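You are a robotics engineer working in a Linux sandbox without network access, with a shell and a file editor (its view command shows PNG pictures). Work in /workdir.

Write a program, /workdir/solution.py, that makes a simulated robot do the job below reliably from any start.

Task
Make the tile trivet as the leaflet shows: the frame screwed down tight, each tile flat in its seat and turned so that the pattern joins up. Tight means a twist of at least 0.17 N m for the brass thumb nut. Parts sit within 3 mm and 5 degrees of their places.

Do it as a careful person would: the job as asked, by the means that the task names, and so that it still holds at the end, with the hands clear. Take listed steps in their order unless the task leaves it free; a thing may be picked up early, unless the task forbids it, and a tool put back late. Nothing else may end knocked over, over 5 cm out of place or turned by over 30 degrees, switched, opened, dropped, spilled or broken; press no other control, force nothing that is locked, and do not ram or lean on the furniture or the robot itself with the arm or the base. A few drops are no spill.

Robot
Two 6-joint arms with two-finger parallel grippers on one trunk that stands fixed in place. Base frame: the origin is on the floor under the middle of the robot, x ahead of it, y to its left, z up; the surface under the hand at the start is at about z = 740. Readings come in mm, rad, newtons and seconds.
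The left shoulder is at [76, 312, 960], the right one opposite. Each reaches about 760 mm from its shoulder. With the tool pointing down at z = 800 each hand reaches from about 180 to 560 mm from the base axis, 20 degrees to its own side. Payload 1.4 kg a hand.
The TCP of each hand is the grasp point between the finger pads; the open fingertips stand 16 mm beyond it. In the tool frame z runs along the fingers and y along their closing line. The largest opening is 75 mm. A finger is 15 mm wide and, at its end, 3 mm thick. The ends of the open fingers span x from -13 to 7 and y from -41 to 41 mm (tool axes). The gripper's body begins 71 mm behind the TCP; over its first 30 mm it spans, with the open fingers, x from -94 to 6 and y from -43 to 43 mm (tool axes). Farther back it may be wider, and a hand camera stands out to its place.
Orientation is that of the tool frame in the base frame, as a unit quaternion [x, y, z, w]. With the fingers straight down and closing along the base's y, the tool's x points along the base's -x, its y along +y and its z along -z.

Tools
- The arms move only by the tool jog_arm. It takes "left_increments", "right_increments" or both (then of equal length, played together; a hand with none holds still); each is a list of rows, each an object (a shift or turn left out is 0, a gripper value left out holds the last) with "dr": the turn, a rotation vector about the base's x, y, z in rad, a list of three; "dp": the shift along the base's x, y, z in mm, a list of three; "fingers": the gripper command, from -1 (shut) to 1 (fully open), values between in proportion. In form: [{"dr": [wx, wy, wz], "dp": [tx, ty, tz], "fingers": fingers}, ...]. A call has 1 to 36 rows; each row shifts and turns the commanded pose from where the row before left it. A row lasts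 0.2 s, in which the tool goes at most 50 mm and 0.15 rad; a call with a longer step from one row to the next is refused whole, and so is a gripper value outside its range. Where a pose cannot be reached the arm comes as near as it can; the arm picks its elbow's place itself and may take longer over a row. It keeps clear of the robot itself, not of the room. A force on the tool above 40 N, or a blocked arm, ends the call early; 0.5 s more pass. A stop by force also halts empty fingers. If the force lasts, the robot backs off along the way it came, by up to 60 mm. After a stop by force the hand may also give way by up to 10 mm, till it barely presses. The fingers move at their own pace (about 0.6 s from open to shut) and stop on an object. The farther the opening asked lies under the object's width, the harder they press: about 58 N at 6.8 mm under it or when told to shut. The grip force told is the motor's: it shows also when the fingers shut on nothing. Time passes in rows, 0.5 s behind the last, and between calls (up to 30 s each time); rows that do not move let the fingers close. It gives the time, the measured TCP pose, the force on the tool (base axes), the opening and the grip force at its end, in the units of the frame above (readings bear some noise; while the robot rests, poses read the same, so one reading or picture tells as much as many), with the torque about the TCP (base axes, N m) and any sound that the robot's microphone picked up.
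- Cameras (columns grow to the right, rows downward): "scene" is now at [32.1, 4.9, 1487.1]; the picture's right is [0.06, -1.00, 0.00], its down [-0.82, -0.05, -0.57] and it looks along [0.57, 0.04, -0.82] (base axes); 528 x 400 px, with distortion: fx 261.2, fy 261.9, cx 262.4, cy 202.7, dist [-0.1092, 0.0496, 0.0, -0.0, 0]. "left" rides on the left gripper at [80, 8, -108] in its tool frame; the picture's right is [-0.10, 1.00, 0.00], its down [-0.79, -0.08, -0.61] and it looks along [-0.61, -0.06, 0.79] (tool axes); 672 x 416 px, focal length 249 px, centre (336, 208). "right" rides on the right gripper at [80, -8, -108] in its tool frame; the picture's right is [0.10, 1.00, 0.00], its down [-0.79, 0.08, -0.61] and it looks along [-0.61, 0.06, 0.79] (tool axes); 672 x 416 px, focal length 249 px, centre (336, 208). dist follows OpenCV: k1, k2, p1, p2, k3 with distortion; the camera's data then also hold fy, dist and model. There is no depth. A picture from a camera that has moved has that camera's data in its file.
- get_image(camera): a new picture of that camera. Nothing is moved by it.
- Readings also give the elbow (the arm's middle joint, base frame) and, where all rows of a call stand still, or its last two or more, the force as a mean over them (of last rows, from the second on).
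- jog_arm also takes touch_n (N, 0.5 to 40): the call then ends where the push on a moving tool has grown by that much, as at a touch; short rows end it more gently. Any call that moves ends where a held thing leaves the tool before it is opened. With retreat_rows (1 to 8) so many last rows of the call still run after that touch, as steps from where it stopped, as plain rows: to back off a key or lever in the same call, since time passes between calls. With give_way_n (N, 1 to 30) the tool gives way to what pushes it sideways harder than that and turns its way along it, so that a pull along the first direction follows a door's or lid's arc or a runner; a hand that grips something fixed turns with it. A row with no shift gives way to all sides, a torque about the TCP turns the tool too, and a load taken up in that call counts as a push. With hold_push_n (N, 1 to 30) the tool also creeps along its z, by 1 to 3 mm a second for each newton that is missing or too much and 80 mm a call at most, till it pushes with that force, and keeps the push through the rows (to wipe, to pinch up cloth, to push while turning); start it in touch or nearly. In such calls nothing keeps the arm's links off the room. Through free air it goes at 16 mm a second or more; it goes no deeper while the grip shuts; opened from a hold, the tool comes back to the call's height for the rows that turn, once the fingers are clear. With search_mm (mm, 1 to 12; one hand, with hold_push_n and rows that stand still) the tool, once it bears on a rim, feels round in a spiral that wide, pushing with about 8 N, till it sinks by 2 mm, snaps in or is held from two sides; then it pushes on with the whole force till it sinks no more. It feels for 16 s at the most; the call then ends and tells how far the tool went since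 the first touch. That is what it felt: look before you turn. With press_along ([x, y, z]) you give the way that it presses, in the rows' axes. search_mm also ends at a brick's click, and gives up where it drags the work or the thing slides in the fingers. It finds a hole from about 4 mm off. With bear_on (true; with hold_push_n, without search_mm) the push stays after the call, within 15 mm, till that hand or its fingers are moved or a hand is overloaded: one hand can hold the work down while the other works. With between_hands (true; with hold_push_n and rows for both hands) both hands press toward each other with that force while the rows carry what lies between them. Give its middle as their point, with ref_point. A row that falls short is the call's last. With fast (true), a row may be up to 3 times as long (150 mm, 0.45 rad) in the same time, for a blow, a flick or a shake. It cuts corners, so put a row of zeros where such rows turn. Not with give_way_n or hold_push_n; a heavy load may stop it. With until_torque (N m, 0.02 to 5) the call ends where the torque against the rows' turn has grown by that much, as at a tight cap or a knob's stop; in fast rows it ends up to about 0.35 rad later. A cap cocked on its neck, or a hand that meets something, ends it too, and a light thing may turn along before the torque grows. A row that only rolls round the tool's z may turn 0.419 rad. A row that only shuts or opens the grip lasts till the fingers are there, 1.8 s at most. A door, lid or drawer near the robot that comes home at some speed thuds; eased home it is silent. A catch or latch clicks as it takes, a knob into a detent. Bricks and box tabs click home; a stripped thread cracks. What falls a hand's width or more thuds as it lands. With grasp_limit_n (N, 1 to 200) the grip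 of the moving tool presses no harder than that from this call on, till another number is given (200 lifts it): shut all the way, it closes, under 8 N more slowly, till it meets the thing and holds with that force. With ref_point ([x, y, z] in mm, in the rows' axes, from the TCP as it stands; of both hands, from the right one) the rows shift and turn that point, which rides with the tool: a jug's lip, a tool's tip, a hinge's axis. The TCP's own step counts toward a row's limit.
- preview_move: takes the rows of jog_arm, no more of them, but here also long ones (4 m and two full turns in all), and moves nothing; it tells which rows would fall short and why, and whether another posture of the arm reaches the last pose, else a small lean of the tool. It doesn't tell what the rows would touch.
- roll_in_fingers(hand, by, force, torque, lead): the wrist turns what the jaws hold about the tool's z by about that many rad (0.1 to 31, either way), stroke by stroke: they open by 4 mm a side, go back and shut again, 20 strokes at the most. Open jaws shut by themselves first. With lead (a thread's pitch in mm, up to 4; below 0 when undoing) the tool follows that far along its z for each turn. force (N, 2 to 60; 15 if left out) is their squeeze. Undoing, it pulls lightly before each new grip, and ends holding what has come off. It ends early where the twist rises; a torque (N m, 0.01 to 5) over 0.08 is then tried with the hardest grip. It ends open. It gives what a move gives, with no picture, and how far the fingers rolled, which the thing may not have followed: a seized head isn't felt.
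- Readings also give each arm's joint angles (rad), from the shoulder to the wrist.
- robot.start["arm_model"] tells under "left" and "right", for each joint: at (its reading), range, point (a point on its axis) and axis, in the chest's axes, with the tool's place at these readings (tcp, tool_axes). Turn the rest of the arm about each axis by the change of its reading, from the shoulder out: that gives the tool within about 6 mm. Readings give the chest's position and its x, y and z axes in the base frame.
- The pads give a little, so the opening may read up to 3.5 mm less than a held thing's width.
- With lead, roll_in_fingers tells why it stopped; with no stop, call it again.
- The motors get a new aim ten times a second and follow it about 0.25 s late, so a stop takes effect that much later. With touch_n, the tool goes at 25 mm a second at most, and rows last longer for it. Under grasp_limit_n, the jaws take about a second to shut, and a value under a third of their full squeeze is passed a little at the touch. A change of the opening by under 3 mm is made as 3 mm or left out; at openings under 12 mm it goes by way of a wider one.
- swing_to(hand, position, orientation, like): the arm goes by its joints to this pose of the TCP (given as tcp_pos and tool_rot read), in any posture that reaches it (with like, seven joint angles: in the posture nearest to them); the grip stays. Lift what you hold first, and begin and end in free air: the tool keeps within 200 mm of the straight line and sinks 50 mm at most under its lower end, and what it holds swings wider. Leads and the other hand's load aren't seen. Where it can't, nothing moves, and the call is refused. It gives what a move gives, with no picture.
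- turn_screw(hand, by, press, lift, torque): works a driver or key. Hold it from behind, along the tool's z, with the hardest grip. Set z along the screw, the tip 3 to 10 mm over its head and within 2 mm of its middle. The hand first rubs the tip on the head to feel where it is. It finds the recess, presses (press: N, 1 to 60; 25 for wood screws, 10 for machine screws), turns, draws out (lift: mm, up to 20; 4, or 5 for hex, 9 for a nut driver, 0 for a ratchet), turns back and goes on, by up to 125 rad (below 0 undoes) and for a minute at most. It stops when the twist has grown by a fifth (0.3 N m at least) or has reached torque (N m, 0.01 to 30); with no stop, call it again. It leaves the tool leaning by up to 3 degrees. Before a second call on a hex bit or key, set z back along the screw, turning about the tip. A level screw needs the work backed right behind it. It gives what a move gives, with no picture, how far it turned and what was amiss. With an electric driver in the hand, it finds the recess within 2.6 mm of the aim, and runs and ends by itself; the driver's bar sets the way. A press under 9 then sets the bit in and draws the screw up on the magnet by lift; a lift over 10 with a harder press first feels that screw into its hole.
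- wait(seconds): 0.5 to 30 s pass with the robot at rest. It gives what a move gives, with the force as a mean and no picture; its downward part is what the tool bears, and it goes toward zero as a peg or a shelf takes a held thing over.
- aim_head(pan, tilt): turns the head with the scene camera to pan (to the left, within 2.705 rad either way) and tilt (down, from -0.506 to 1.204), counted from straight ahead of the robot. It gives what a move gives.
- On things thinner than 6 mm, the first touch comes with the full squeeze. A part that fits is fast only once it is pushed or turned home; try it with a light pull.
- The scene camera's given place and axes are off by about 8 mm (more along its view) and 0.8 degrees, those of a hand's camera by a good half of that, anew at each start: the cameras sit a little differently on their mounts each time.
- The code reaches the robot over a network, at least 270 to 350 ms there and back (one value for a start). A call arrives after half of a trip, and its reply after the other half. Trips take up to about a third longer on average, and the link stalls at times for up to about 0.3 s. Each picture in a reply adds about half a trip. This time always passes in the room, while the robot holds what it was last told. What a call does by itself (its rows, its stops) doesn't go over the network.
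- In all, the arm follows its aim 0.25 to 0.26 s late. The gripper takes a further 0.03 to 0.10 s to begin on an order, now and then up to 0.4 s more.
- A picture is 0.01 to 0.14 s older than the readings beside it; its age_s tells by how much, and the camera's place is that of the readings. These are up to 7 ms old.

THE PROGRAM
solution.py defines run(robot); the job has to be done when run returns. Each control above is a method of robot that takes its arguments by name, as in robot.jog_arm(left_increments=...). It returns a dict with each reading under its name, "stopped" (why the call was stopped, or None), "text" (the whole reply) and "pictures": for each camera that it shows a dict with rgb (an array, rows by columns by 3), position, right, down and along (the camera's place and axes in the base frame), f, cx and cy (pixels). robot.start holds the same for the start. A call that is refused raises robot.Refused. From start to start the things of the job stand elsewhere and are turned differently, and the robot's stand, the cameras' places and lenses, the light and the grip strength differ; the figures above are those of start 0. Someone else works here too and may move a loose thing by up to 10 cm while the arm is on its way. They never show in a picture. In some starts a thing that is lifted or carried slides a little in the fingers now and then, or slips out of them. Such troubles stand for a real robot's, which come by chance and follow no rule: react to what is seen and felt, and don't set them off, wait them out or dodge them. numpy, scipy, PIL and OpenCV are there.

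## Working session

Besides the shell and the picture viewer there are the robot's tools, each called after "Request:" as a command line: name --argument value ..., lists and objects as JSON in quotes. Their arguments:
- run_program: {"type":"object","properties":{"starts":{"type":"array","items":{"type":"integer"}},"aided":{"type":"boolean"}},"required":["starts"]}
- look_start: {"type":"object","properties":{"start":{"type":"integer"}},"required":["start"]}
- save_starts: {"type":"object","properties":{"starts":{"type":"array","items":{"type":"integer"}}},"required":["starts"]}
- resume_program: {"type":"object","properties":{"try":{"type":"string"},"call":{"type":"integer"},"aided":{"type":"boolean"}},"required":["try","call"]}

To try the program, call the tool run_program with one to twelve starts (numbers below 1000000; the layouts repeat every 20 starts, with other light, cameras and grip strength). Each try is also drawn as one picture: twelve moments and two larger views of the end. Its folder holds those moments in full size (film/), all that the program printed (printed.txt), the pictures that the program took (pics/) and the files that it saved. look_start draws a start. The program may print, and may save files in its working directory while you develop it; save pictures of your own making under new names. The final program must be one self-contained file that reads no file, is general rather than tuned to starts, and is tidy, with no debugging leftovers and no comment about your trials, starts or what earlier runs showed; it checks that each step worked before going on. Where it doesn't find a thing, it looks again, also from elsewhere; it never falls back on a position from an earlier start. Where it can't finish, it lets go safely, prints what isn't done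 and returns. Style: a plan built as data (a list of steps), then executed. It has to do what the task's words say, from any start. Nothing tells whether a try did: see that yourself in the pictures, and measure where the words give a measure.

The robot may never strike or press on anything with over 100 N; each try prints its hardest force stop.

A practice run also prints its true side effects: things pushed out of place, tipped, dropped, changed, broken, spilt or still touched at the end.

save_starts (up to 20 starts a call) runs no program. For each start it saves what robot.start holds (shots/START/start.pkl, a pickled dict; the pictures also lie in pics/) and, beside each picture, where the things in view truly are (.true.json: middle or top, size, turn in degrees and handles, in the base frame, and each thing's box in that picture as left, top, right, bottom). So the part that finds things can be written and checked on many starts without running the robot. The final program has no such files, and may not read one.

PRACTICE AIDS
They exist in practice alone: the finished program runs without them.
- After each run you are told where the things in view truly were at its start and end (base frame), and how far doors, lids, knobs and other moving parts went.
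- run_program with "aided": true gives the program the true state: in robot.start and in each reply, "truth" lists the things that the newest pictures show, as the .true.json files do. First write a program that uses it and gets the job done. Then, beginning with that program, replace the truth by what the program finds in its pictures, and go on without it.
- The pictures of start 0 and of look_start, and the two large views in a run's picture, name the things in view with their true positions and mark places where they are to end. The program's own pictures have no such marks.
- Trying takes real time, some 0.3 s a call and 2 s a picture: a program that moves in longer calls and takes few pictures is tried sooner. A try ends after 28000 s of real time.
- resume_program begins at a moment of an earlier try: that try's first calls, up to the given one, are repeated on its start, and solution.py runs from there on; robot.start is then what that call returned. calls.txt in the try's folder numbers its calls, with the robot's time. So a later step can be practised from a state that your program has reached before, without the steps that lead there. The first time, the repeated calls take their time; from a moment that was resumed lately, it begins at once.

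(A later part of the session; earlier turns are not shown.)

Request:
run_program --starts '[61,62,64,66,67,68,70,71,72,76,77,79]'

```text
start 61: the program ran to its end; ended at 2644 s after 1295 calls; force stops 0; side effects: none; picture: runs/033_start61/film.png
truly, at the start (base frame, mm): light frame rail middle [533.0, -243.0, 760.0], turned 0.0 degrees; light frame rail middle [533.0, -355.0, 760.0], turned 0.0 degrees; dark frame rail middle [533.0, -299.0, 760.0], turned 0.0 degrees; dark frame rail middle [533.0, -411.0, 760.0], turned 0.0 degrees; middle tile middle [448.0, 108.0, 754.0], turned -86.0 degrees; edge tile middle [410.0, 270.0, 753.0], turned 130.0 degrees; edge tile middle [454.0, 375.0, 753.0], turned 87.0 degrees; edge tile middle [530.0, 108.0, 754.0], turned -178.0 degrees; edge tile middle [688.0, -36.0, 754.0], turned -99.0 degrees; corner tile middle [424.0, 194.0, 754.0], turned -97.0 degrees; corner tile middle [528.0, 258.0, 754.0], turned 178.0 degrees; corner tile middle [651.0, 220.0, 754.0], turned -139.0 degrees; corner tile middle [589.0, 375.0, 753.0], turned 57.0 degrees; brass thumb nut middle [509.0, -515.0, 756.0], turned -99.0 degrees; brass thumb nut middle [279.0, -510.0, 748.0], turned 109.0 degrees; brass thumb nut middle [670.0, -429.0, 756.0], turned -122.0 degrees
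truly, at the end (base frame, mm): light frame rail middle [442.0, -73.0, 763.0], turned 90.0 degrees; light frame rail middle [625.0, -75.0, 763.0], turned 90.0 degrees; dark frame rail middle [534.0, 17.0, 763.0], turned -1.0 degrees; dark frame rail middle [533.0, -166.0, 763.0], turned -1.0 degrees; middle tile middle [534.0, -75.0, 764.0], turned -90.0 degrees; edge tile middle [534.0, -128.0, 764.0], turned 180.0 degrees; edge tile middle [534.0, -22.0, 764.0], turned 0.0 degrees; edge tile middle [479.0, -74.0, 764.0], turned 89.0 degrees; edge tile middle [586.0, -76.0, 764.0], turned -90.0 degrees; corner tile middle [586.0, -129.0, 764.0], turned -91.0 degrees; corner tile middle [479.0, -20.0, 764.0], turned 89.0 degrees; corner tile middle [479.0, -128.0, 764.0], turned 179.0 degrees; corner tile middle [587.0, -21.0, 764.0], turned -1.0 degrees; brass thumb nut middle [624.0, -167.0, 777.0], turned -88.0 degrees; brass thumb nut middle [443.0, 17.0, 777.0], turned -157.0 degrees; brass thumb nut middle [442.0, -165.0, 777.0], turned -109.0 degrees
The trivet is made.
calls 1295 time 2644.1 cpu 162

start 62: the program ran to its end; ended at 3314 s after 1535 calls; force stops 0; side effects: none; picture: runs/033_start62/film.png
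truly, at the start (base frame, mm): light frame rail middle [533.0, -143.0, 760.0], turned 0.0 degrees; light frame rail middle [533.0, -255.0, 760.0], turned 0.0 degrees; dark frame rail middle [533.0, -199.0, 760.0], turned 0.0 degrees; dark frame rail middle [533.0, -311.0, 760.0], turned 0.0 degrees; middle tile middle [448.0, 208.0, 754.0], turned -86.0 degrees; edge tile middle [494.0, 425.0, 754.0], turned 169.0 degrees; edge tile middle [476.0, 351.0, 754.0], turned 13.0 degrees; edge tile middle [530.0, 208.0, 754.0], turned -178.0 degrees; edge tile middle [612.0, 294.0, 754.0], turned -88.0 degrees; corner tile middle [365.0, 322.0, 746.0], turned -2.0 degrees; corner tile middle [408.0, 470.0, 753.0], turned -14.0 degrees; corner tile middle [690.0, 299.0, 754.0], turned 110.0 degrees; corner tile middle [624.0, 423.0, 754.0], turned -42.0 degrees; brass thumb nut middle [349.0, -371.0, 748.0], turned -11.0 degrees; brass thumb nut middle [399.0, -279.0, 748.0], turned 24.0 degrees; brass thumb nut middle [597.0, -380.0, 756.0], turned 22.0 degrees
truly, at the end (base frame, mm): light frame rail middle [625.0, 25.0, 763.0], turned -90.0 degrees; light frame rail middle [442.0, 27.0, 763.0], turned 90.0 degrees; dark frame rail middle [532.0, -65.0, 763.0], turned -1.0 degrees; dark frame rail middle [533.0, 117.0, 763.0], turned 0.0 degrees; middle tile middle [533.0, 26.0, 764.0], turned -90.0 degrees; edge tile middle [534.0, 80.0, 764.0], turned 0.0 degrees; edge tile middle [479.0, 27.0, 764.0], turned 89.0 degrees; edge tile middle [533.0, -27.0, 764.0], turned 180.0 degrees; edge tile middle [588.0, 26.0, 764.0], turned -90.0 degrees; corner tile middle [587.0, 79.0, 764.0], turned 0.0 degrees; corner tile middle [479.0, -28.0, 764.0], turned 179.0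 degrees; corner tile middle [480.0, 80.0, 764.0], turned 90.0 degrees; corner tile middle [587.0, -29.0, 764.0], turned -91.0 degrees; brass thumb nut middle [442.0, -64.0, 777.0], turned -63.0 degrees; brass thumb nut middle [443.0, 118.0, 777.0], turned 61.0 degrees; brass thumb nut middle [625.0, 116.0, 777.0], turned 60.0 degrees
Could not put on the far rail: the left arm was stopped in row 23 (left hand): the held thing left the tool; the commanded pose is now the measured one.
Could not put on the far rail: the far rail is not in its seat.
Could not put on the far left nut: the thumb nut keeps being somewhere else.
Could not put on the far left nut: the left arm was stopped in row 5 (left hand): the held thing left the tool; the commanded pose is now the measured one.
The trivet is made.
calls 1535 time 3313.8 cpu 272

start 64: the program ran to its end; ended at 2875 s after 1409 calls; force stops 0; side effects: none; picture: runs/033_start64/film.png
truly, at the start (base frame, mm): light frame rail middle [533.0, -243.0, 760.0], turned 0.0 degrees; light frame rail middle [533.0, -355.0, 760.0], turned 0.0 degrees; dark frame rail middle [533.0, -299.0, 760.0], turned 0.0 degrees; dark frame rail middle [533.0, -411.0, 760.0], turned 0.0 degrees; middle tile middle [448.0, 108.0, 754.0], turned -86.0 degrees; edge tile middle [392.0, 350.0, 751.0], turned 160.0 degrees; edge tile middle [272.0, 204.0, 746.0], turned -93.0 degrees; edge tile middle [572.0, 87.0, 754.0], turned -1.0 degrees; edge tile middle [612.0, 194.0, 754.0], turned -88.0 degrees; corner tile middle [424.0, 213.0, 754.0], turned 170.0 degrees; corner tile middle [530.0, 280.0, 754.0], turned -87.0 degrees; corner tile middle [642.0, 104.0, 754.0], turned -107.0 degrees; corner tile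 middle [594.0, 380.0, 752.0], turned -71.0 degrees; brass thumb nut middle [328.0, -480.0, 748.0], turned 130.0 degrees; brass thumb nut middle [451.0, -493.0, 756.0], turned -113.0 degrees; brass thumb nut middle [668.0, -410.0, 756.0], turned -30.0 degrees
truly, at the end (base frame, mm): light frame rail middle [625.0, -75.0, 763.0], turned 90.0 degrees; light frame rail middle [441.0, -74.0, 763.0], turned 90.0 degrees; dark frame rail middle [533.0, 17.0, 763.0], turned 0.0 degrees; dark frame rail middle [533.0, -166.0, 763.0], turned -1.0 degrees; middle tile middle [533.0, -75.0, 764.0], turned -90.0 degrees; edge tile middle [533.0, -21.0, 764.0], turned 0.0 degrees; edge tile middle [586.0, -76.0, 764.0], turned -90.0 degrees; edge tile middle [533.0, -129.0, 764.0], turned 180.0 degrees; edge tile middle [479.0, -74.0, 764.0], turned 90.0 degrees; corner tile middle [586.0, -129.0, 764.0], turned -90.0 degrees; corner tile middle [587.0, -22.0, 764.0], turned -1.0 degrees; corner tile middle [478.0, -128.0, 764.0], turned 180.0 degrees; corner tile middle [479.0, -21.0, 764.0], turned 90.0 degrees; brass thumb nut middle [443.0, 16.0, 777.0], turned -171.0 degrees; brass thumb nut middle [624.0, -166.0, 777.0], turned -108.0 degrees; brass thumb nut middle [442.0, -166.0, 777.0], turned -17.0 degrees
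The trivet is made.
calls 1409 time 2875.0 cpu 205

start 66: the program ran to its end; ended at 2759 s after 1297 calls; force stops 0; side effects: none; picture: runs/033_start66/film.png
truly, at the start (base frame, mm): light frame rail middle [533.0, -143.0, 760.0], turned 0.0 degrees; light frame rail middle [533.0, -255.0, 760.0], turned 0.0 degrees; dark frame rail middle [533.0, -199.0, 760.0], turned 0.0 degrees; dark frame rail middle [533.0, -311.0, 760.0], turned 0.0 degrees; middle tile middle [448.0, 208.0, 754.0], turned -86.0 degrees; edge tile middle [523.0, 447.0, 754.0], turned -171.0 degrees; edge tile middle [269.0, 336.0, 746.0], turned -59.0 degrees; edge tile middle [554.0, 182.0, 754.0], turned 70.0 degrees; edge tile middle [688.0, 72.0, 754.0], turned -23.0 degrees; corner tile middle [355.0, 291.0, 746.0], turned 132.0 degrees; corner tile middle [530.0, 380.0, 754.0], turned -87.0 degrees; corner tile middle [637.0, 208.0, 754.0], turned -37.0 degrees; corner tile middle [540.0, 290.0, 754.0], turned 113.0 degrees; brass thumb nut middle [305.0, -403.0, 748.0], turned -16.0 degrees; brass thumb nut middle [510.0, -451.0, 748.0], turned -167.0 degrees; brass thumb nut middle [673.0, -312.0, 756.0], turned -9.0 degrees
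truly, at the end (base frame, mm): light frame rail middle [441.0, 25.0, 763.0], turned 90.0 degrees; light frame rail middle [625.0, 25.0, 763.0], turned 90.0 degrees; dark frame rail middle [532.0, -66.0, 763.0], turned -1.0 degrees; dark frame rail middle [533.0, 116.0, 763.0], turned 0.0 degrees; middle tile middle [533.0, 24.0, 764.0], turned -90.0 degrees; edge tile middle [586.0, 24.0, 764.0], turned -90.0 degrees; edge tile middle [532.0, -29.0, 764.0], turned 179.0 degrees; edge tile middle [533.0, 78.0, 764.0], turned -1.0 degrees; edge tile middle [479.0, 25.0, 764.0], turned 90.0 degrees; corner tile middle [478.0, -28.0, 764.0], turned 180.0 degrees; corner tile middle [586.0, -29.0, 764.0], turned -90.0 degrees; corner tile middle [587.0, 78.0, 764.0], turned 0.0 degrees; corner tile middle [480.0, 79.0, 764.0], turned 90.0 degrees; brass thumb nut middle [443.0, 116.0, 777.0], turned 36.0 degrees; brass thumb nut middle [625.0, 115.0, 777.0], turned -115.0 degrees; brass thumb nut middle [623.0, -67.0, 777.0], turned -14.0 degrees
The trivet is made.
calls 1297 time 2758.5 cpu 169

start 67: the program ran to its end; ended at 3254 s after 1529 calls; force stops 0; side effects: none; picture: runs/033_start67/film.png
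truly, at the start (base frame, mm): light frame rail middle [533.0, -243.0, 760.0], turned 0.0 degrees; light frame rail middle [533.0, -355.0, 760.0], turned 0.0 degrees; dark frame rail middle [533.0, -299.0, 760.0], turned 0.0 degrees; dark frame rail middle [533.0, -411.0, 760.0], turned 0.0 degrees; middle tile middle [439.0, 128.0, 754.0], turned -114.0 degrees; edge tile middle [320.0, 252.0, 746.0], turned 97.0 degrees; edge tile middle [527.0, 220.0, 754.0], turned -179.0 degrees; edge tile middle [582.0, 111.0, 754.0], turned 56.0 degrees; edge tile middle [695.0, 178.0, 754.0], turned -35.0 degrees; corner tile middle [469.0, 364.0, 754.0], turned -82.0 degrees; corner tile middle [444.0, 221.0, 754.0], turned -79.0 degrees; corner tile middle [702.0, 36.0, 754.0], turned -71.0 degrees; corner tile middle [708.0, 278.0, 754.0], turned -121.0 degrees; brass thumb nut middle [349.0, -340.0, 748.0], turned 8.0 degrees; brass thumb nut middle [289.0, -382.0, 748.0], turned 109.0 degrees; brass thumb nut middle [595.0, -461.0, 756.0], turned -37.0 degrees
truly, at the end (base frame, mm): light frame rail middle [624.0, -73.0, 763.0], turned 89.0 degrees; light frame rail middle [440.0, -71.0, 763.0], turned 89.0 degrees; dark frame rail middle [533.0, 19.0, 763.0], turned -1.0 degrees; dark frame rail middle [530.0, -164.0, 763.0], turned -1.0 degrees; middle tile middle [531.0, -73.0, 764.0], turned 179.0 degrees; edge tile middle [585.0, -74.0, 764.0], turned -91.0 degrees; edge tile middle [531.0, -126.0, 764.0], turned 179.0 degrees; edge tile middle [532.0, -19.0, 764.0], turned -1.0 degrees; edge tile middle [477.0, -72.0, 764.0], turned 90.0 degrees; corner tile middle [585.0, -127.0, 764.0], turned -90.0 degrees; corner tile middle [587.0, -19.0, 764.0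], turned -1.0 degrees; corner tile middle [478.0, -18.0, 764.0], turned 89.0 degrees; corner tile middle [477.0, -125.0, 764.0], turned 180.0 degrees; brass thumb nut middle [622.0, -165.0, 777.0], turned 6.0 degrees; brass thumb nut middle [442.0, 19.0, 777.0], turned -160.0 degrees; brass thumb nut middle [624.0, 17.0, 777.0], turned -29.0 degrees
Could not put on the right rail: the right arm was stopped in row 7 (right hand): the held thing left the tool; the commanded pose is now the measured one.
Could not put on the near right nut: the thumb nut has been moved.
Could not lay the near left tile: the left arm was stopped in row 7 (left hand): the held thing left the tool; the commanded pose is now the measured one.
Could not lay the near left tile: the left arm was stopped in row 6 (left hand): the held thing left the tool; the commanded pose is now the measured one.
The trivet is made.
calls 1529 time 3253.5 cpu 234

start 68: the program ran to its end; ended at 2659 s after 1248 calls; force stops 0; side effects: none; picture: runs/033_start68/film.png
truly, at the start (base frame, mm): light frame rail middle [533.0, -143.0, 760.0], turned 0.0 degrees; light frame rail middle [533.0, -255.0, 760.0], turned 0.0 degrees; dark frame rail middle [533.0, -199.0, 760.0], turned 0.0 degrees; dark frame rail middle [533.0, -311.0, 760.0], turned 0.0 degrees; middle tile middle [448.0, 208.0, 754.0], turned -86.0 degrees; edge tile middle [472.0, 314.0, 754.0], turned -49.0 degrees; edge tile middle [282.0, 310.0, 746.0], turned -165.0 degrees; edge tile middle [536.0, 231.0, 754.0], turned -136.0 degrees; edge tile middle [688.0, 301.0, 754.0], turned 63.0 degrees; corner tile middle [526.0, 425.0, 754.0], turned 103.0 degrees; corner tile middle [412.0, 474.0, 753.0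], turned -164.0 degrees; corner tile middle [687.0, 216.0, 754.0], turned 156.0 degrees; corner tile middle [658.0, 387.0, 754.0], turned -11.0 degrees; brass thumb nut middle [256.0, -399.0, 748.0], turned 97.0 degrees; brass thumb nut middle [271.0, -296.0, 748.0], turned -160.0 degrees; brass thumb nut middle [544.0, -351.0, 756.0], turned -15.0 degrees
truly, at the end (base frame, mm): light frame rail middle [441.0, 27.0, 763.0], turned 89.0 degrees; light frame rail middle [625.0, 25.0, 763.0], turned 89.0 degrees; dark frame rail middle [532.0, -65.0, 763.0], turned -1.0 degrees; dark frame rail middle [533.0, 118.0, 763.0], turned 0.0 degrees; middle tile middle [533.0, 27.0, 764.0], turned -91.0 degrees; edge tile middle [532.0, -27.0, 764.0], turned 179.0 degrees; edge tile middle [479.0, 27.0, 764.0], turned 89.0 degrees; edge tile middle [586.0, 26.0, 764.0], turned -91.0 degrees; edge tile middle [533.0, 80.0, 764.0], turned -1.0 degrees; corner tile middle [587.0, 80.0, 764.0], turned -1.0 degrees; corner tile middle [587.0, -28.0, 764.0], turned -90.0 degrees; corner tile middle [479.0, 81.0, 764.0], turned 89.0 degrees; corner tile middle [478.0, -27.0, 764.0], turned 179.0 degrees; brass thumb nut middle [443.0, 118.0, 777.0], turned -147.0 degrees; brass thumb nut middle [625.0, 116.0, 777.0], turned -134.0 degrees; brass thumb nut middle [623.0, -66.0, 777.0], turned -7.0 degrees
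The trivet is made.
calls 1248 time 2658.7 cpu 145

start 70: the program ran to its end; ended at 2925 s after 1443 calls; force stops 0; side effects: none; picture: runs/033_start70/film.png
truly, at the start (base frame, mm): light frame rail middle [533.0, -193.0, 760.0], turned 0.0 degrees; light frame rail middle [533.0, -305.0, 760.0], turned 0.0 degrees; dark frame rail middle [533.0, -249.0, 760.0], turned 0.0 degrees; dark frame rail middle [533.0, -361.0, 760.0], turned 0.0 degrees; middle tile middle [448.0, 158.0, 754.0], turned -86.0 degrees; edge tile middle [503.0, 407.0, 754.0], turned 83.0 degrees; edge tile middle [536.0, 206.0, 754.0], turned 154.0 degrees; edge tile middle [513.0, 127.0, 754.0], turned 87.0 degrees; edge tile middle [666.0, 253.0, 754.0], turned 128.0 degrees; corner tile middle [343.0, 332.0, 746.0], turned -81.0 degrees; corner tile middle [452.0, 295.0, 754.0], turned 78.0 degrees; corner tile middle [664.0, 174.0, 754.0], turned 79.0 degrees; corner tile middle [656.0, 377.0, 754.0], turned -142.0 degrees; brass thumb nut middle [392.0, -507.0, 748.0], turned -30.0 degrees; brass thumb nut middle [294.0, -285.0, 748.0], turned 170.0 degrees; brass thumb nut middle [606.0, -483.0, 748.0], turned -180.0 degrees
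truly, at the end (base frame, mm): light frame rail middle [441.0, -24.0, 763.0], turned 90.0 degrees; light frame rail middle [625.0, -24.0, 763.0], turned 90.0 degrees; dark frame rail middle [532.0, -115.0, 763.0], turned 0.0 degrees; dark frame rail middle [533.0, 67.0, 763.0], turned 0.0 degrees; middle tile middle [533.0, -25.0, 764.0], turned -90.0 degrees; edge tile middle [586.0, -25.0, 764.0], turned -89.0 degrees; edge tile middle [480.0, -24.0, 764.0], turned 90.0 degrees; edge tile middle [533.0, 30.0, 764.0], turned 0.0 degrees; edge tile middle [533.0, -78.0, 764.0], turned -180.0 degrees; corner tile middle [588.0, -78.0, 764.0], turned -90.0 degrees; corner tile middle [587.0, 29.0, 764.0], turned -1.0 degrees; corner tile middle [480.0, 29.0, 764.0], turned 88.0 degrees; corner tile middle [480.0, -78.0, 764.0], turned -180.0 degrees; brass thumb nut middle [624.0, -116.0, 777.0], turned -24.0 degrees; brass thumb nut middle [624.0, 66.0, 777.0], turned -171.0 degrees; brass thumb nut middle [442.0, -116.0, 777.0], turned -144.0 degrees
The trivet is made.
calls 1443 time 2924.8 cpu 176

start 71: the program ran to its end; ended at 3793 s after 1827 calls; force stops 1, the hardest at 40 N; side effects: none; picture: runs/033_start71/film.png
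truly, at the start (base frame, mm): light frame rail middle [533.0, -193.0, 760.0], turned 0.0 degrees; light frame rail middle [533.0, -305.0, 760.0], turned 0.0 degrees; dark frame rail middle [533.0, -249.0, 760.0], turned 0.0 degrees; dark frame rail middle [533.0, -361.0, 760.0], turned 0.0 degrees; middle tile middle [431.0, 136.0, 754.0], turned 153.0 degrees; edge tile middle [457.0, 394.0, 754.0], turned 170.0 degrees; edge tile middle [530.0, 244.0, 754.0], turned -93.0 degrees; edge tile middle [540.0, 129.0, 754.0], turned 80.0 degrees; edge tile middle [677.0, 252.0, 754.0], turned 145.0 degrees; corner tile middle [317.0, 335.0, 746.0], turned 71.0 degrees; corner tile middle [404.0, 238.0, 752.0], turned -10.0 degrees; corner tile middle [612.0, 158.0, 754.0], turned -94.0 degrees; corner tile middle [607.0, 377.0, 754.0], turned 81.0 degrees; brass thumb nut middle [443.0, -518.0, 748.0], turned 163.0 degrees; brass thumb nut middle [395.0, -400.0, 751.0], turned -82.0 degrees; brass thumb nut middle [535.0, -484.0, 751.0], turned 81.0 degrees
truly, at the end (base frame, mm): light frame rail middle [442.0, -23.0, 763.0], turned 90.0 degrees; light frame rail middle [626.0, -25.0, 763.0], turned 90.0 degrees; dark frame rail middle [533.0, 68.0, 763.0], turned 0.0 degrees; dark frame rail middle [534.0, -115.0, 763.0], turned -1.0 degrees; middle tile middle [533.0, -24.0, 764.0], turned 90.0 degrees; edge tile middle [479.0, -24.0, 764.0], turned 90.0 degrees; edge tile middle [586.0, -24.0, 764.0], turned -90.0 degrees; edge tile middle [534.0, 30.0, 764.0], turned -1.0 degrees; edge tile middle [534.0, -78.0, 764.0], turned 180.0 degrees; corner tile middle [588.0, -78.0, 764.0], turned -90.0 degrees; corner tile middle [588.0, 30.0, 764.0], turned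 -1.0 degrees; corner tile middle [481.0, -77.0, 764.0], turned 180.0 degrees; corner tile middle [480.0, 31.0, 764.0], turned 89.0 degrees; brass thumb nut middle [624.0, -116.0, 777.0], turned 170.0 degrees; brass thumb nut middle [443.0, 67.0, 777.0], turned 58.0 degrees; brass thumb nut middle [442.0, -115.0, 777.0], turned -139.0 degrees
Could not put on the right rail: the right rail does not sit in its seat.
Could not put on the near left nut: the thumb nut has been moved.
Could not put on the near left nut: the fingers do not get to the thumb nut.
Could not put on the near left nut: the fingers do not get to the thumb nut.
Could not put on the near right nut: the left arm was stopped in row 3 (left hand): the force on the tool passed its limit at 40 N (the readings are from after the stop); the commanded pose is now the measured one.
Could not put on the near right nut: the fingers do not get to the thumb nut.
Could not put on the near right nut: the fingers do not get to the thumb nut.
Could not put on the near right nut: no way was found to bring a thumb nut to its seat.
The trivet is made.
calls 1827 time 3792.3 cpu 321

start 72: the program ran to its end; ended at 3426 s after 1676 calls; force stops 0; side effects: none; picture: runs/033_start72/film.png
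truly, at the start (base frame, mm): light frame rail middle [533.0, -93.0, 760.0], turned 0.0 degrees; light frame rail middle [533.0, -205.0, 760.0], turned 0.0 degrees; dark frame rail middle [533.0, -149.0, 760.0], turned 0.0 degrees; dark frame rail middle [533.0, -261.0, 760.0], turned 0.0 degrees; middle tile middle [432.0, 228.0, 754.0], turned 118.0 degrees; edge tile middle [448.0, 430.0, 754.0], turned 3.0 degrees; edge tile middle [488.0, 530.0, 752.0], turned -149.0 degrees; edge tile middle [574.0, 263.0, 754.0], turned 149.0 degrees; edge tile middle [689.0, 235.0, 754.0], turned 6.0 degrees; corner tile middle [289.0, 404.0, 746.0], turned -180.0 degrees; corner tile middle [477.0, 359.0, 754.0], turned -88.0 degrees; corner tile middle [690.0, 337.0, 754.0], turned 128.0 degrees; corner tile middle [702.0, 462.0, 754.0], turned 126.0 degrees; brass thumb nut middle [401.0, -333.0, 748.0], turned 32.0 degrees; brass thumb nut middle [399.0, -260.0, 748.0], turned 133.0 degrees; brass thumb nut middle [679.0, -238.0, 756.0], turned 117.0 degrees
truly, at the end (base frame, mm): light frame rail middle [626.0, 75.0, 763.0], turned -90.0 degrees; light frame rail middle [442.0, 77.0, 763.0], turned 90.0 degrees; dark frame rail middle [534.0, 167.0, 763.0], turned 0.0 degrees; dark frame rail middle [533.0, -15.0, 763.0], turned 0.0 degrees; middle tile middle [534.0, 76.0, 764.0], turned 90.0 degrees; edge tile middle [587.0, 76.0, 764.0], turned -90.0 degrees; edge tile middle [534.0, 130.0, 764.0], turned 0.0 degrees; edge tile middle [533.0, 22.0, 764.0], turned 180.0 degrees; edge tile middle [479.0, 76.0, 764.0], turned 90.0 degrees; corner tile middle [588.0, 22.0, 764.0], turned -91.0 degrees; corner tile middle [588.0, 130.0, 764.0], turned 0.0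 degrees; corner tile middle [480.0, 129.0, 764.0], turned 89.0 degrees; corner tile middle [479.0, 23.0, 764.0], turned 180.0 degrees; brass thumb nut middle [442.0, -15.0, 777.0], turned -49.0 degrees; brass thumb nut middle [625.0, 166.0, 777.0], turned 104.0 degrees; brass thumb nut middle [624.0, -16.0, 777.0], turned 75.0 degrees
Could not put on the right rail: the right arm was stopped in row 6 (right hand): the held thing left the tool; the commanded pose is now the measured one.
Could not tighten the far right nut: a thumb nut is not on its stud.
Could not put on the near right nut: the thumb nut is not where it was.
Could not lay the near left tile: the fingers do not get to the corner tile.
The trivet is made.
calls 1676 time 3425.8 cpu 281

start 76: the program ran to its end; ended at 3371 s after 1287 calls; force stops 0; side effects: none; picture: runs/033_start76/film.png
truly, at the start (base frame, mm): light frame rail middle [533.0, -93.0, 760.0], turned 0.0 degrees; light frame rail middle [533.0, -205.0, 760.0], turned 0.0 degrees; dark frame rail middle [533.0, -149.0, 760.0], turned 0.0 degrees; dark frame rail middle [533.0, -261.0, 760.0], turned 0.0 degrees; middle tile middle [432.0, 236.0, 754.0], turned -17.0 degrees; edge tile middle [425.0, 496.0, 754.0], turned 142.0 degrees; edge tile middle [451.0, 411.0, 754.0], turned -96.0 degrees; edge tile middle [538.0, 287.0, 754.0], turned 83.0 degrees; edge tile middle [648.0, 279.0, 754.0], turned -15.0 degrees; corner tile middle [329.0, 362.0, 746.0], turned -112.0 degrees; corner tile middle [504.0, 490.0, 754.0], turned 80.0 degrees; corner tile middle [698.0, 103.0, 754.0], turned -119.0 degrees; corner tile middle [623.0, 500.0, 754.0], turned 51.0 degrees; brass thumb nut middle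 [505.0, -412.0, 748.0], turned 93.0 degrees; brass thumb nut middle [332.0, -240.0, 748.0], turned 104.0 degrees; brass thumb nut middle [612.0, -329.0, 756.0], turned 179.0 degrees
truly, at the end (base frame, mm): light frame rail middle [625.0, 75.0, 763.0], turned -90.0 degrees; light frame rail middle [442.0, 76.0, 763.0], turned 90.0 degrees; dark frame rail middle [532.0, -15.0, 764.0], turned 0.0 degrees; dark frame rail middle [533.0, 166.0, 763.0], turned 180.0 degrees; middle tile middle [432.0, 236.0, 754.0], turned -17.0 degrees; edge tile middle [425.0, 496.0, 754.0], turned 142.0 degrees; edge tile middle [451.0, 411.0, 754.0], turned -96.0 degrees; edge tile middle [538.0, 287.0, 754.0], turned 83.0 degrees; edge tile middle [648.0, 279.0, 754.0], turned -15.0 degrees; corner tile middle [329.0, 362.0, 746.0], turned -112.0 degrees; corner tile middle [504.0, 490.0, 754.0], turned 80.0 degrees; corner tile middle [698.0, 103.0, 754.0], turned -119.0 degrees; corner tile middle [623.0, 500.0, 754.0], turned 51.0 degrees; brass thumb nut middle [624.0, -17.0, 777.0], turned 88.0 degrees; brass thumb nut middle [625.0, 165.0, 777.0], turned 108.0 degrees; brass thumb nut middle [343.0, 7.0, 751.0], turned -86.0 degrees
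Could not put on the far right nut: the right arm was stopped in row 6 (right hand): the held thing left the tool; the commanded pose is now the measured one.
Could not put on the near left nut: the right arm was stopped in row 11 (right hand): the held thing left the tool; the commanded pose is now the measured one.
Could not put on the near left nut: the thumb nut is not where it was.
Could not put on the near left nut: the thumb nut is not where it was.
Could not put on the near left nut: the thumb nut is not where it was.
Could not put on the near left nut: the thumb nut is not where it was.
Could not put on the near left nut: the thumb nut is not where it was.
Could not put on the near right nut: the thumb nut is not where it was.
Could not put on the near right nut: no thumb nut is to be seen.
Could not put on the near right nut: no thumb nut is to be seen.
Could not put on the near right nut: the thumb nut is not where it was.
Could not put on the near right nut: no thumb nut is to be seen.
Could not put on the near right nut: no thumb nut is to be seen.
Could not put on the near right nut: no thumb nut is to be seen.
Could not put on the near right nut: no thumb nut is to be seen.
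Not done: put on the near right nut; tighten the near right nut; lay the middle tile; lay the far tile; lay the left tile; lay the right tile; lay the near tile; lay the far left tile; lay the far right tile; lay the near left tile; lay the near right tile; check that the tiles lie flat.
calls 1287 time 3371.3 cpu 599

start 77: the program ran to its end; ended at 2871 s after 1374 calls; force stops 0; side effects: none; picture: runs/033_start77/film.png
truly, at the start (base frame, mm): light frame rail middle [533.0, -93.0, 760.0], turned 0.0 degrees; light frame rail middle [533.0, -205.0, 760.0], turned 0.0 degrees; dark frame rail middle [533.0, -149.0, 760.0], turned 0.0 degrees; dark frame rail middle [533.0, -261.0, 760.0], turned 0.0 degrees; middle tile middle [430.0, 235.0, 754.0], turned 9.0 degrees; edge tile middle [453.0, 463.0, 754.0], turned 67.0 degrees; edge tile middle [317.0, 332.0, 746.0], turned -118.0 degrees; edge tile middle [515.0, 232.0, 754.0], turned 73.0 degrees; edge tile middle [699.0, 341.0, 754.0], turned 131.0 degrees; corner tile middle [442.0, 317.0, 754.0], turned -57.0 degrees; corner tile middle [680.0, 19.0, 754.0], turned 98.0 degrees; corner tile middle [621.0, 460.0, 754.0], turned -122.0 degrees; brass thumb nut middle [267.0, -337.0, 748.0], turned -172.0 degrees; brass thumb nut middle [367.0, -249.0, 748.0], turned -50.0 degrees; brass thumb nut middle [536.0, -380.0, 749.0], turned 179.0 degrees; brass thumb nut middle [637.0, -363.0, 756.0], turned -51.0 degrees
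truly, at the end (base frame, mm): light frame rail middle [625.0, 76.0, 763.0], turned -90.0 degrees; light frame rail middle [442.0, 78.0, 763.0], turned 90.0 degrees; dark frame rail middle [532.0, -14.0, 763.0], turned -1.0 degrees; dark frame rail middle [534.0, 168.0, 763.0], turned 180.0 degrees; middle tile middle [533.0, 78.0, 764.0], turned 0.0 degrees; edge tile middle [533.0, 24.0, 764.0], turned 180.0 degrees; edge tile middle [586.0, 77.0, 764.0], turned -90.0 degrees; edge tile middle [534.0, 131.0, 764.0], turned -1.0 degrees; edge tile middle [479.0, 78.0, 764.0], turned 90.0 degrees; corner tile middle [587.0, 130.0, 764.0], turned 0.0 degrees; corner tile middle [588.0, 22.0, 764.0], turned -91.0 degrees; corner tile middle [480.0, 24.0, 764.0], turned -179.0 degrees; corner tile middle [480.0, 131.0, 764.0], turned 89.0 degrees; brass thumb nut middle [442.0, -13.0, 777.0], turned -64.0 degrees; brass thumb nut middle [626.0, 167.0, 777.0], turned -41.0 degrees; brass thumb nut middle [444.0, 169.0, 777.0], turned -128.0 degrees
Could not fetch what lies behind the base: the corner tile is not where it was.
Could not lay the near right tile: the fingers missed the corner tile.
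The trivet is made.
calls 1374 time 2870.8 cpu 180

start 79: the program ran to its end; ended at 2857 s after 1311 calls; force stops 0; side effects: none; picture: runs/033_start79/film.png
truly, at the start (base frame, mm): light frame rail middle [533.0, -143.0, 760.0], turned 0.0 degrees; light frame rail middle [533.0, -255.0, 760.0], turned 0.0 degrees; dark frame rail middle [533.0, -199.0, 760.0], turned 0.0 degrees; dark frame rail middle [533.0, -311.0, 760.0], turned 0.0 degrees; middle tile middle [448.0, 208.0, 754.0], turned -86.0 degrees; edge tile middle [435.0, 451.0, 754.0], turned -44.0 degrees; edge tile middle [527.0, 476.0, 753.0], turned -153.0 degrees; edge tile middle [530.0, 208.0, 754.0], turned -178.0 degrees; edge tile middle [701.0, 267.0, 754.0], turned -74.0 degrees; corner tile middle [348.0, 308.0, 746.0], turned 139.0 degrees; corner tile middle [530.0, 380.0, 754.0], turned -87.0 degrees; corner tile middle [687.0, 131.0, 754.0], turned -171.0 degrees; corner tile middle [644.0, 433.0, 754.0], turned 121.0 degrees; brass thumb nut middle [327.0, -478.0, 748.0], turned -105.0 degrees; brass thumb nut middle [479.0, -413.0, 756.0], turned -157.0 degrees; brass thumb nut middle [575.0, -430.0, 749.0], turned 180.0 degrees
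truly, at the end (base frame, mm): light frame rail middle [625.0, 26.0, 763.0], turned -90.0 degrees; light frame rail middle [441.0, 27.0, 763.0], turned 90.0 degrees; dark frame rail middle [532.0, -65.0, 763.0], turned 0.0 degrees; dark frame rail middle [533.0, 118.0, 763.0], turned 0.0 degrees; middle tile middle [533.0, 27.0, 764.0], turned -90.0 degrees; edge tile middle [586.0, 25.0, 764.0], turned -90.0 degrees; edge tile middle [478.0, 27.0, 764.0], turned 90.0 degrees; edge tile middle [533.0, 81.0, 764.0], turned 0.0 degrees; edge tile middle [532.0, -27.0, 764.0], turned 180.0 degrees; corner tile middle [587.0, -28.0, 764.0], turned -90.0 degrees; corner tile middle [587.0, 80.0, 764.0], turned -1.0 degrees; corner tile middle [478.0, -27.0, 764.0], turned 180.0 degrees; corner tile middle [479.0, 80.0, 764.0], turned 90.0 degrees; brass thumb nut middle [443.0, 118.0, 777.0], turned -36.0 degrees; brass thumb nut middle [625.0, 116.0, 777.0], turned -105.0 degrees; brass thumb nut middle [441.0, -64.0, 777.0], turned -116.0 degrees
Could not put on the far left nut: the thumb nut has been moved.
Could not put on the far right nut: the thumb nut is not where it was.
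The trivet is made.
calls 1311 time 2856.5 cpu 192
```

```bash
cd /workdir && grep -c . runs/033*/log.txt && grep TROUBLE runs/033*/log.txt | cut -c1-220; ls runs/033_start76
```

```text
runs/033_start61/log.txt:879
runs/033_start62/log.txt:1070
runs/033_start64/log.txt:913
runs/033_start66/log.txt:869
runs/033_start67/log.txt:1002
runs/033_start68/log.txt:817
runs/033_start70/log.txt:941
runs/033_start71/log.txt:1248
runs/033_start72/log.txt:1139
runs/033_start76/log.txt:1206
runs/033_start77/log.txt:901
runs/033_start79/log.txt:884
runs/033_start62/log.txt:  54   128 TROUBLE put on the far rail : the left arm was stopped in row 23 (left hand): the held thing left the tool; the commanded pose is now the measured one 
runs/033_start62/log.txt: 106   302 TROUBLE put on the far rail : the far rail is not in its seat 
runs/033_start62/log.txt: 316   698 TROUBLE put on the far left nut : the thumb nut keeps being somewhere else 
runs/033_start62/log.txt: 357   798 TROUBLE put on the far left nut : the left arm was stopped in row 5 (left hand): the held thing left the tool; the commanded pose is now the measured one 
runs/033_start67/log.txt: 225   425 TROUBLE put on the right rail : the right arm was stopped in row 7 (right hand): the held thing left the tool; the commanded pose is now the measured one 
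runs/033_start67/log.txt: 933  1947 TROUBLE put on the near right nut : the thumb nut has been moved 
runs/033_start67/log.txt:1440  3054 TROUBLE lay the near left tile : the left arm was stopped in row 7 (left hand): the held thing left the tool; the commanded pose is now the measured one 
runs/033_start67/log.txt:1458  3095 TROUBLE lay the near left tile : the left arm was stopped in row 6 (left hand): the held thing left the tool; the commanded pose is now the measured one 
runs/033_start71/log.txt: 269   467 TROUBLE put on the right rail : the right rail does not sit in its seat 
runs/033_start71/log.txt: 764  1498 TROUBLE put on the near left nut : the thumb nut has been moved 
runs/033_start71/log.txt: 806  1601 TROUBLE put on the near left nut : the fingers do not get to the thumb nut 
runs/033_start71/log.txt: 829  1659 TROUBLE put on the near left nut : the fingers do not get to the thumb nut 
runs/033_start71/log.txt:1037  2188 TROUBLE put on the near right nut : the left arm was stopped in row 3 (left hand): the force on the tool passed its limit at 40 N (the readings are from after the stop); the commanded 
runs/033_start71/log.txt:1061  2253 TROUBLE put on the near right nut : the fingers do not get to the thumb nut 
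runs/033_start71/log.txt:1098  2352 TROUBLE put on the near right nut : the fingers do not get to the thumb nut 
runs/033_start71/log.txt:1221  2604 TROUBLE put on the near right nut : no way was found to bring a thumb nut to its seat 
runs/033_start72/log.txt: 179   334 TROUBLE put on the right rail : the right arm was stopped in row 6 (right hand): the held thing left the tool; the commanded pose is now the measured one 
runs/033_start72/log.txt: 810  1555 TROUBLE tighten the far right nut : a thumb nut is not on its stud 
runs/033_start72/log.txt:1056  2148 TROUBLE put on the near right nut : the thumb nut is not where it was 
runs/033_start72/log.txt:1577  3236 TROUBLE lay the near left tile : the fingers do not get to the corner tile 
runs/033_start76/log.txt: 493   969 TROUBLE put on the far right nut : the right arm was stopped in row 6 (right hand): the held thing left the tool; the commanded pose is now the measured one 
runs/033_start76/log.txt: 777  1542 TROUBLE put on the near left nut : the right arm was stopped in row 11 (right hand): the held thing left the tool; the commanded pose is now the measured one 
runs/033_start76/log.txt: 785  1568 TROUBLE put on the near left nut : the thumb nut is not where it was 
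runs/033_start76/log.txt: 804  1646 TROUBLE put on the near left nut : the thumb nut is not where it was 
runs/033_start76/log.txt: 828  1747 TROUBLE put on the near left nut : the thumb nut is not where it was 
runs/033_start76/log.txt: 846  1820 TROUBLE put on the near left nut : the thumb nut is not where it was 
runs/033_start76/log.txt: 904  2039 TROUBLE put on the near left nut : the thumb nut is not where it was 
runs/033_start76/log.txt:1101  2554 TROUBLE put on the near right nut : the thumb nut is not where it was 
runs/033_start76/log.txt:1131  2691 TROUBLE put on the near right nut : no thumb nut is to be seen 
runs/033_start76/log.txt:1157  2809 TROUBLE put on the near right nut : no thumb nut is to be seen 
runs/033_start76/log.txt:1174  2878 TROUBLE put on the near right nut : the thumb nut is not where it was 
runs/033_start76/log.txt:1204  3018 TROUBLE put on the near right nut : no thumb nut is to be seen 
runs/033_start76/log.txt:1230  3134 TROUBLE put on the near right nut : no thumb nut is to be seen 
runs/033_start76/log.txt:1256  3245 TROUBLE put on the near right nut : no thumb nut is to be seen 
runs/033_start76/log.txt:1282  3354 TROUBLE put on the near right nut : no thumb nut is to be seen 
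runs/033_start77/log.txt:  42   106 TROUBLE fetch what lies behind the base : the corner tile is not where it was 
runs/033_start77/log.txt:1329  2770 TROUBLE lay the near right tile : the fingers missed the corner tile 
runs/033_start79/log.txt: 281   506 TROUBLE put on the far left nut : the thumb nut has been moved 
runs/033_start79/log.txt: 476   966 TROUBLE put on the far right nut : the thumb nut is not where it was 
calls.txt
film
film.png
log.txt
pics
printed.txt
rec.pkl
solution.py
state107.pkl
state1098.pkl
state1286.pkl
state1287.pkl
state172.pkl
state22.pkl
state274.pkl
state303.pkl
state38.pkl
state4.pkl
state40.pkl
state480.pkl
state527.pkl
state7.pkl
state70.pkl
state762.pkl
state953.pkl
```

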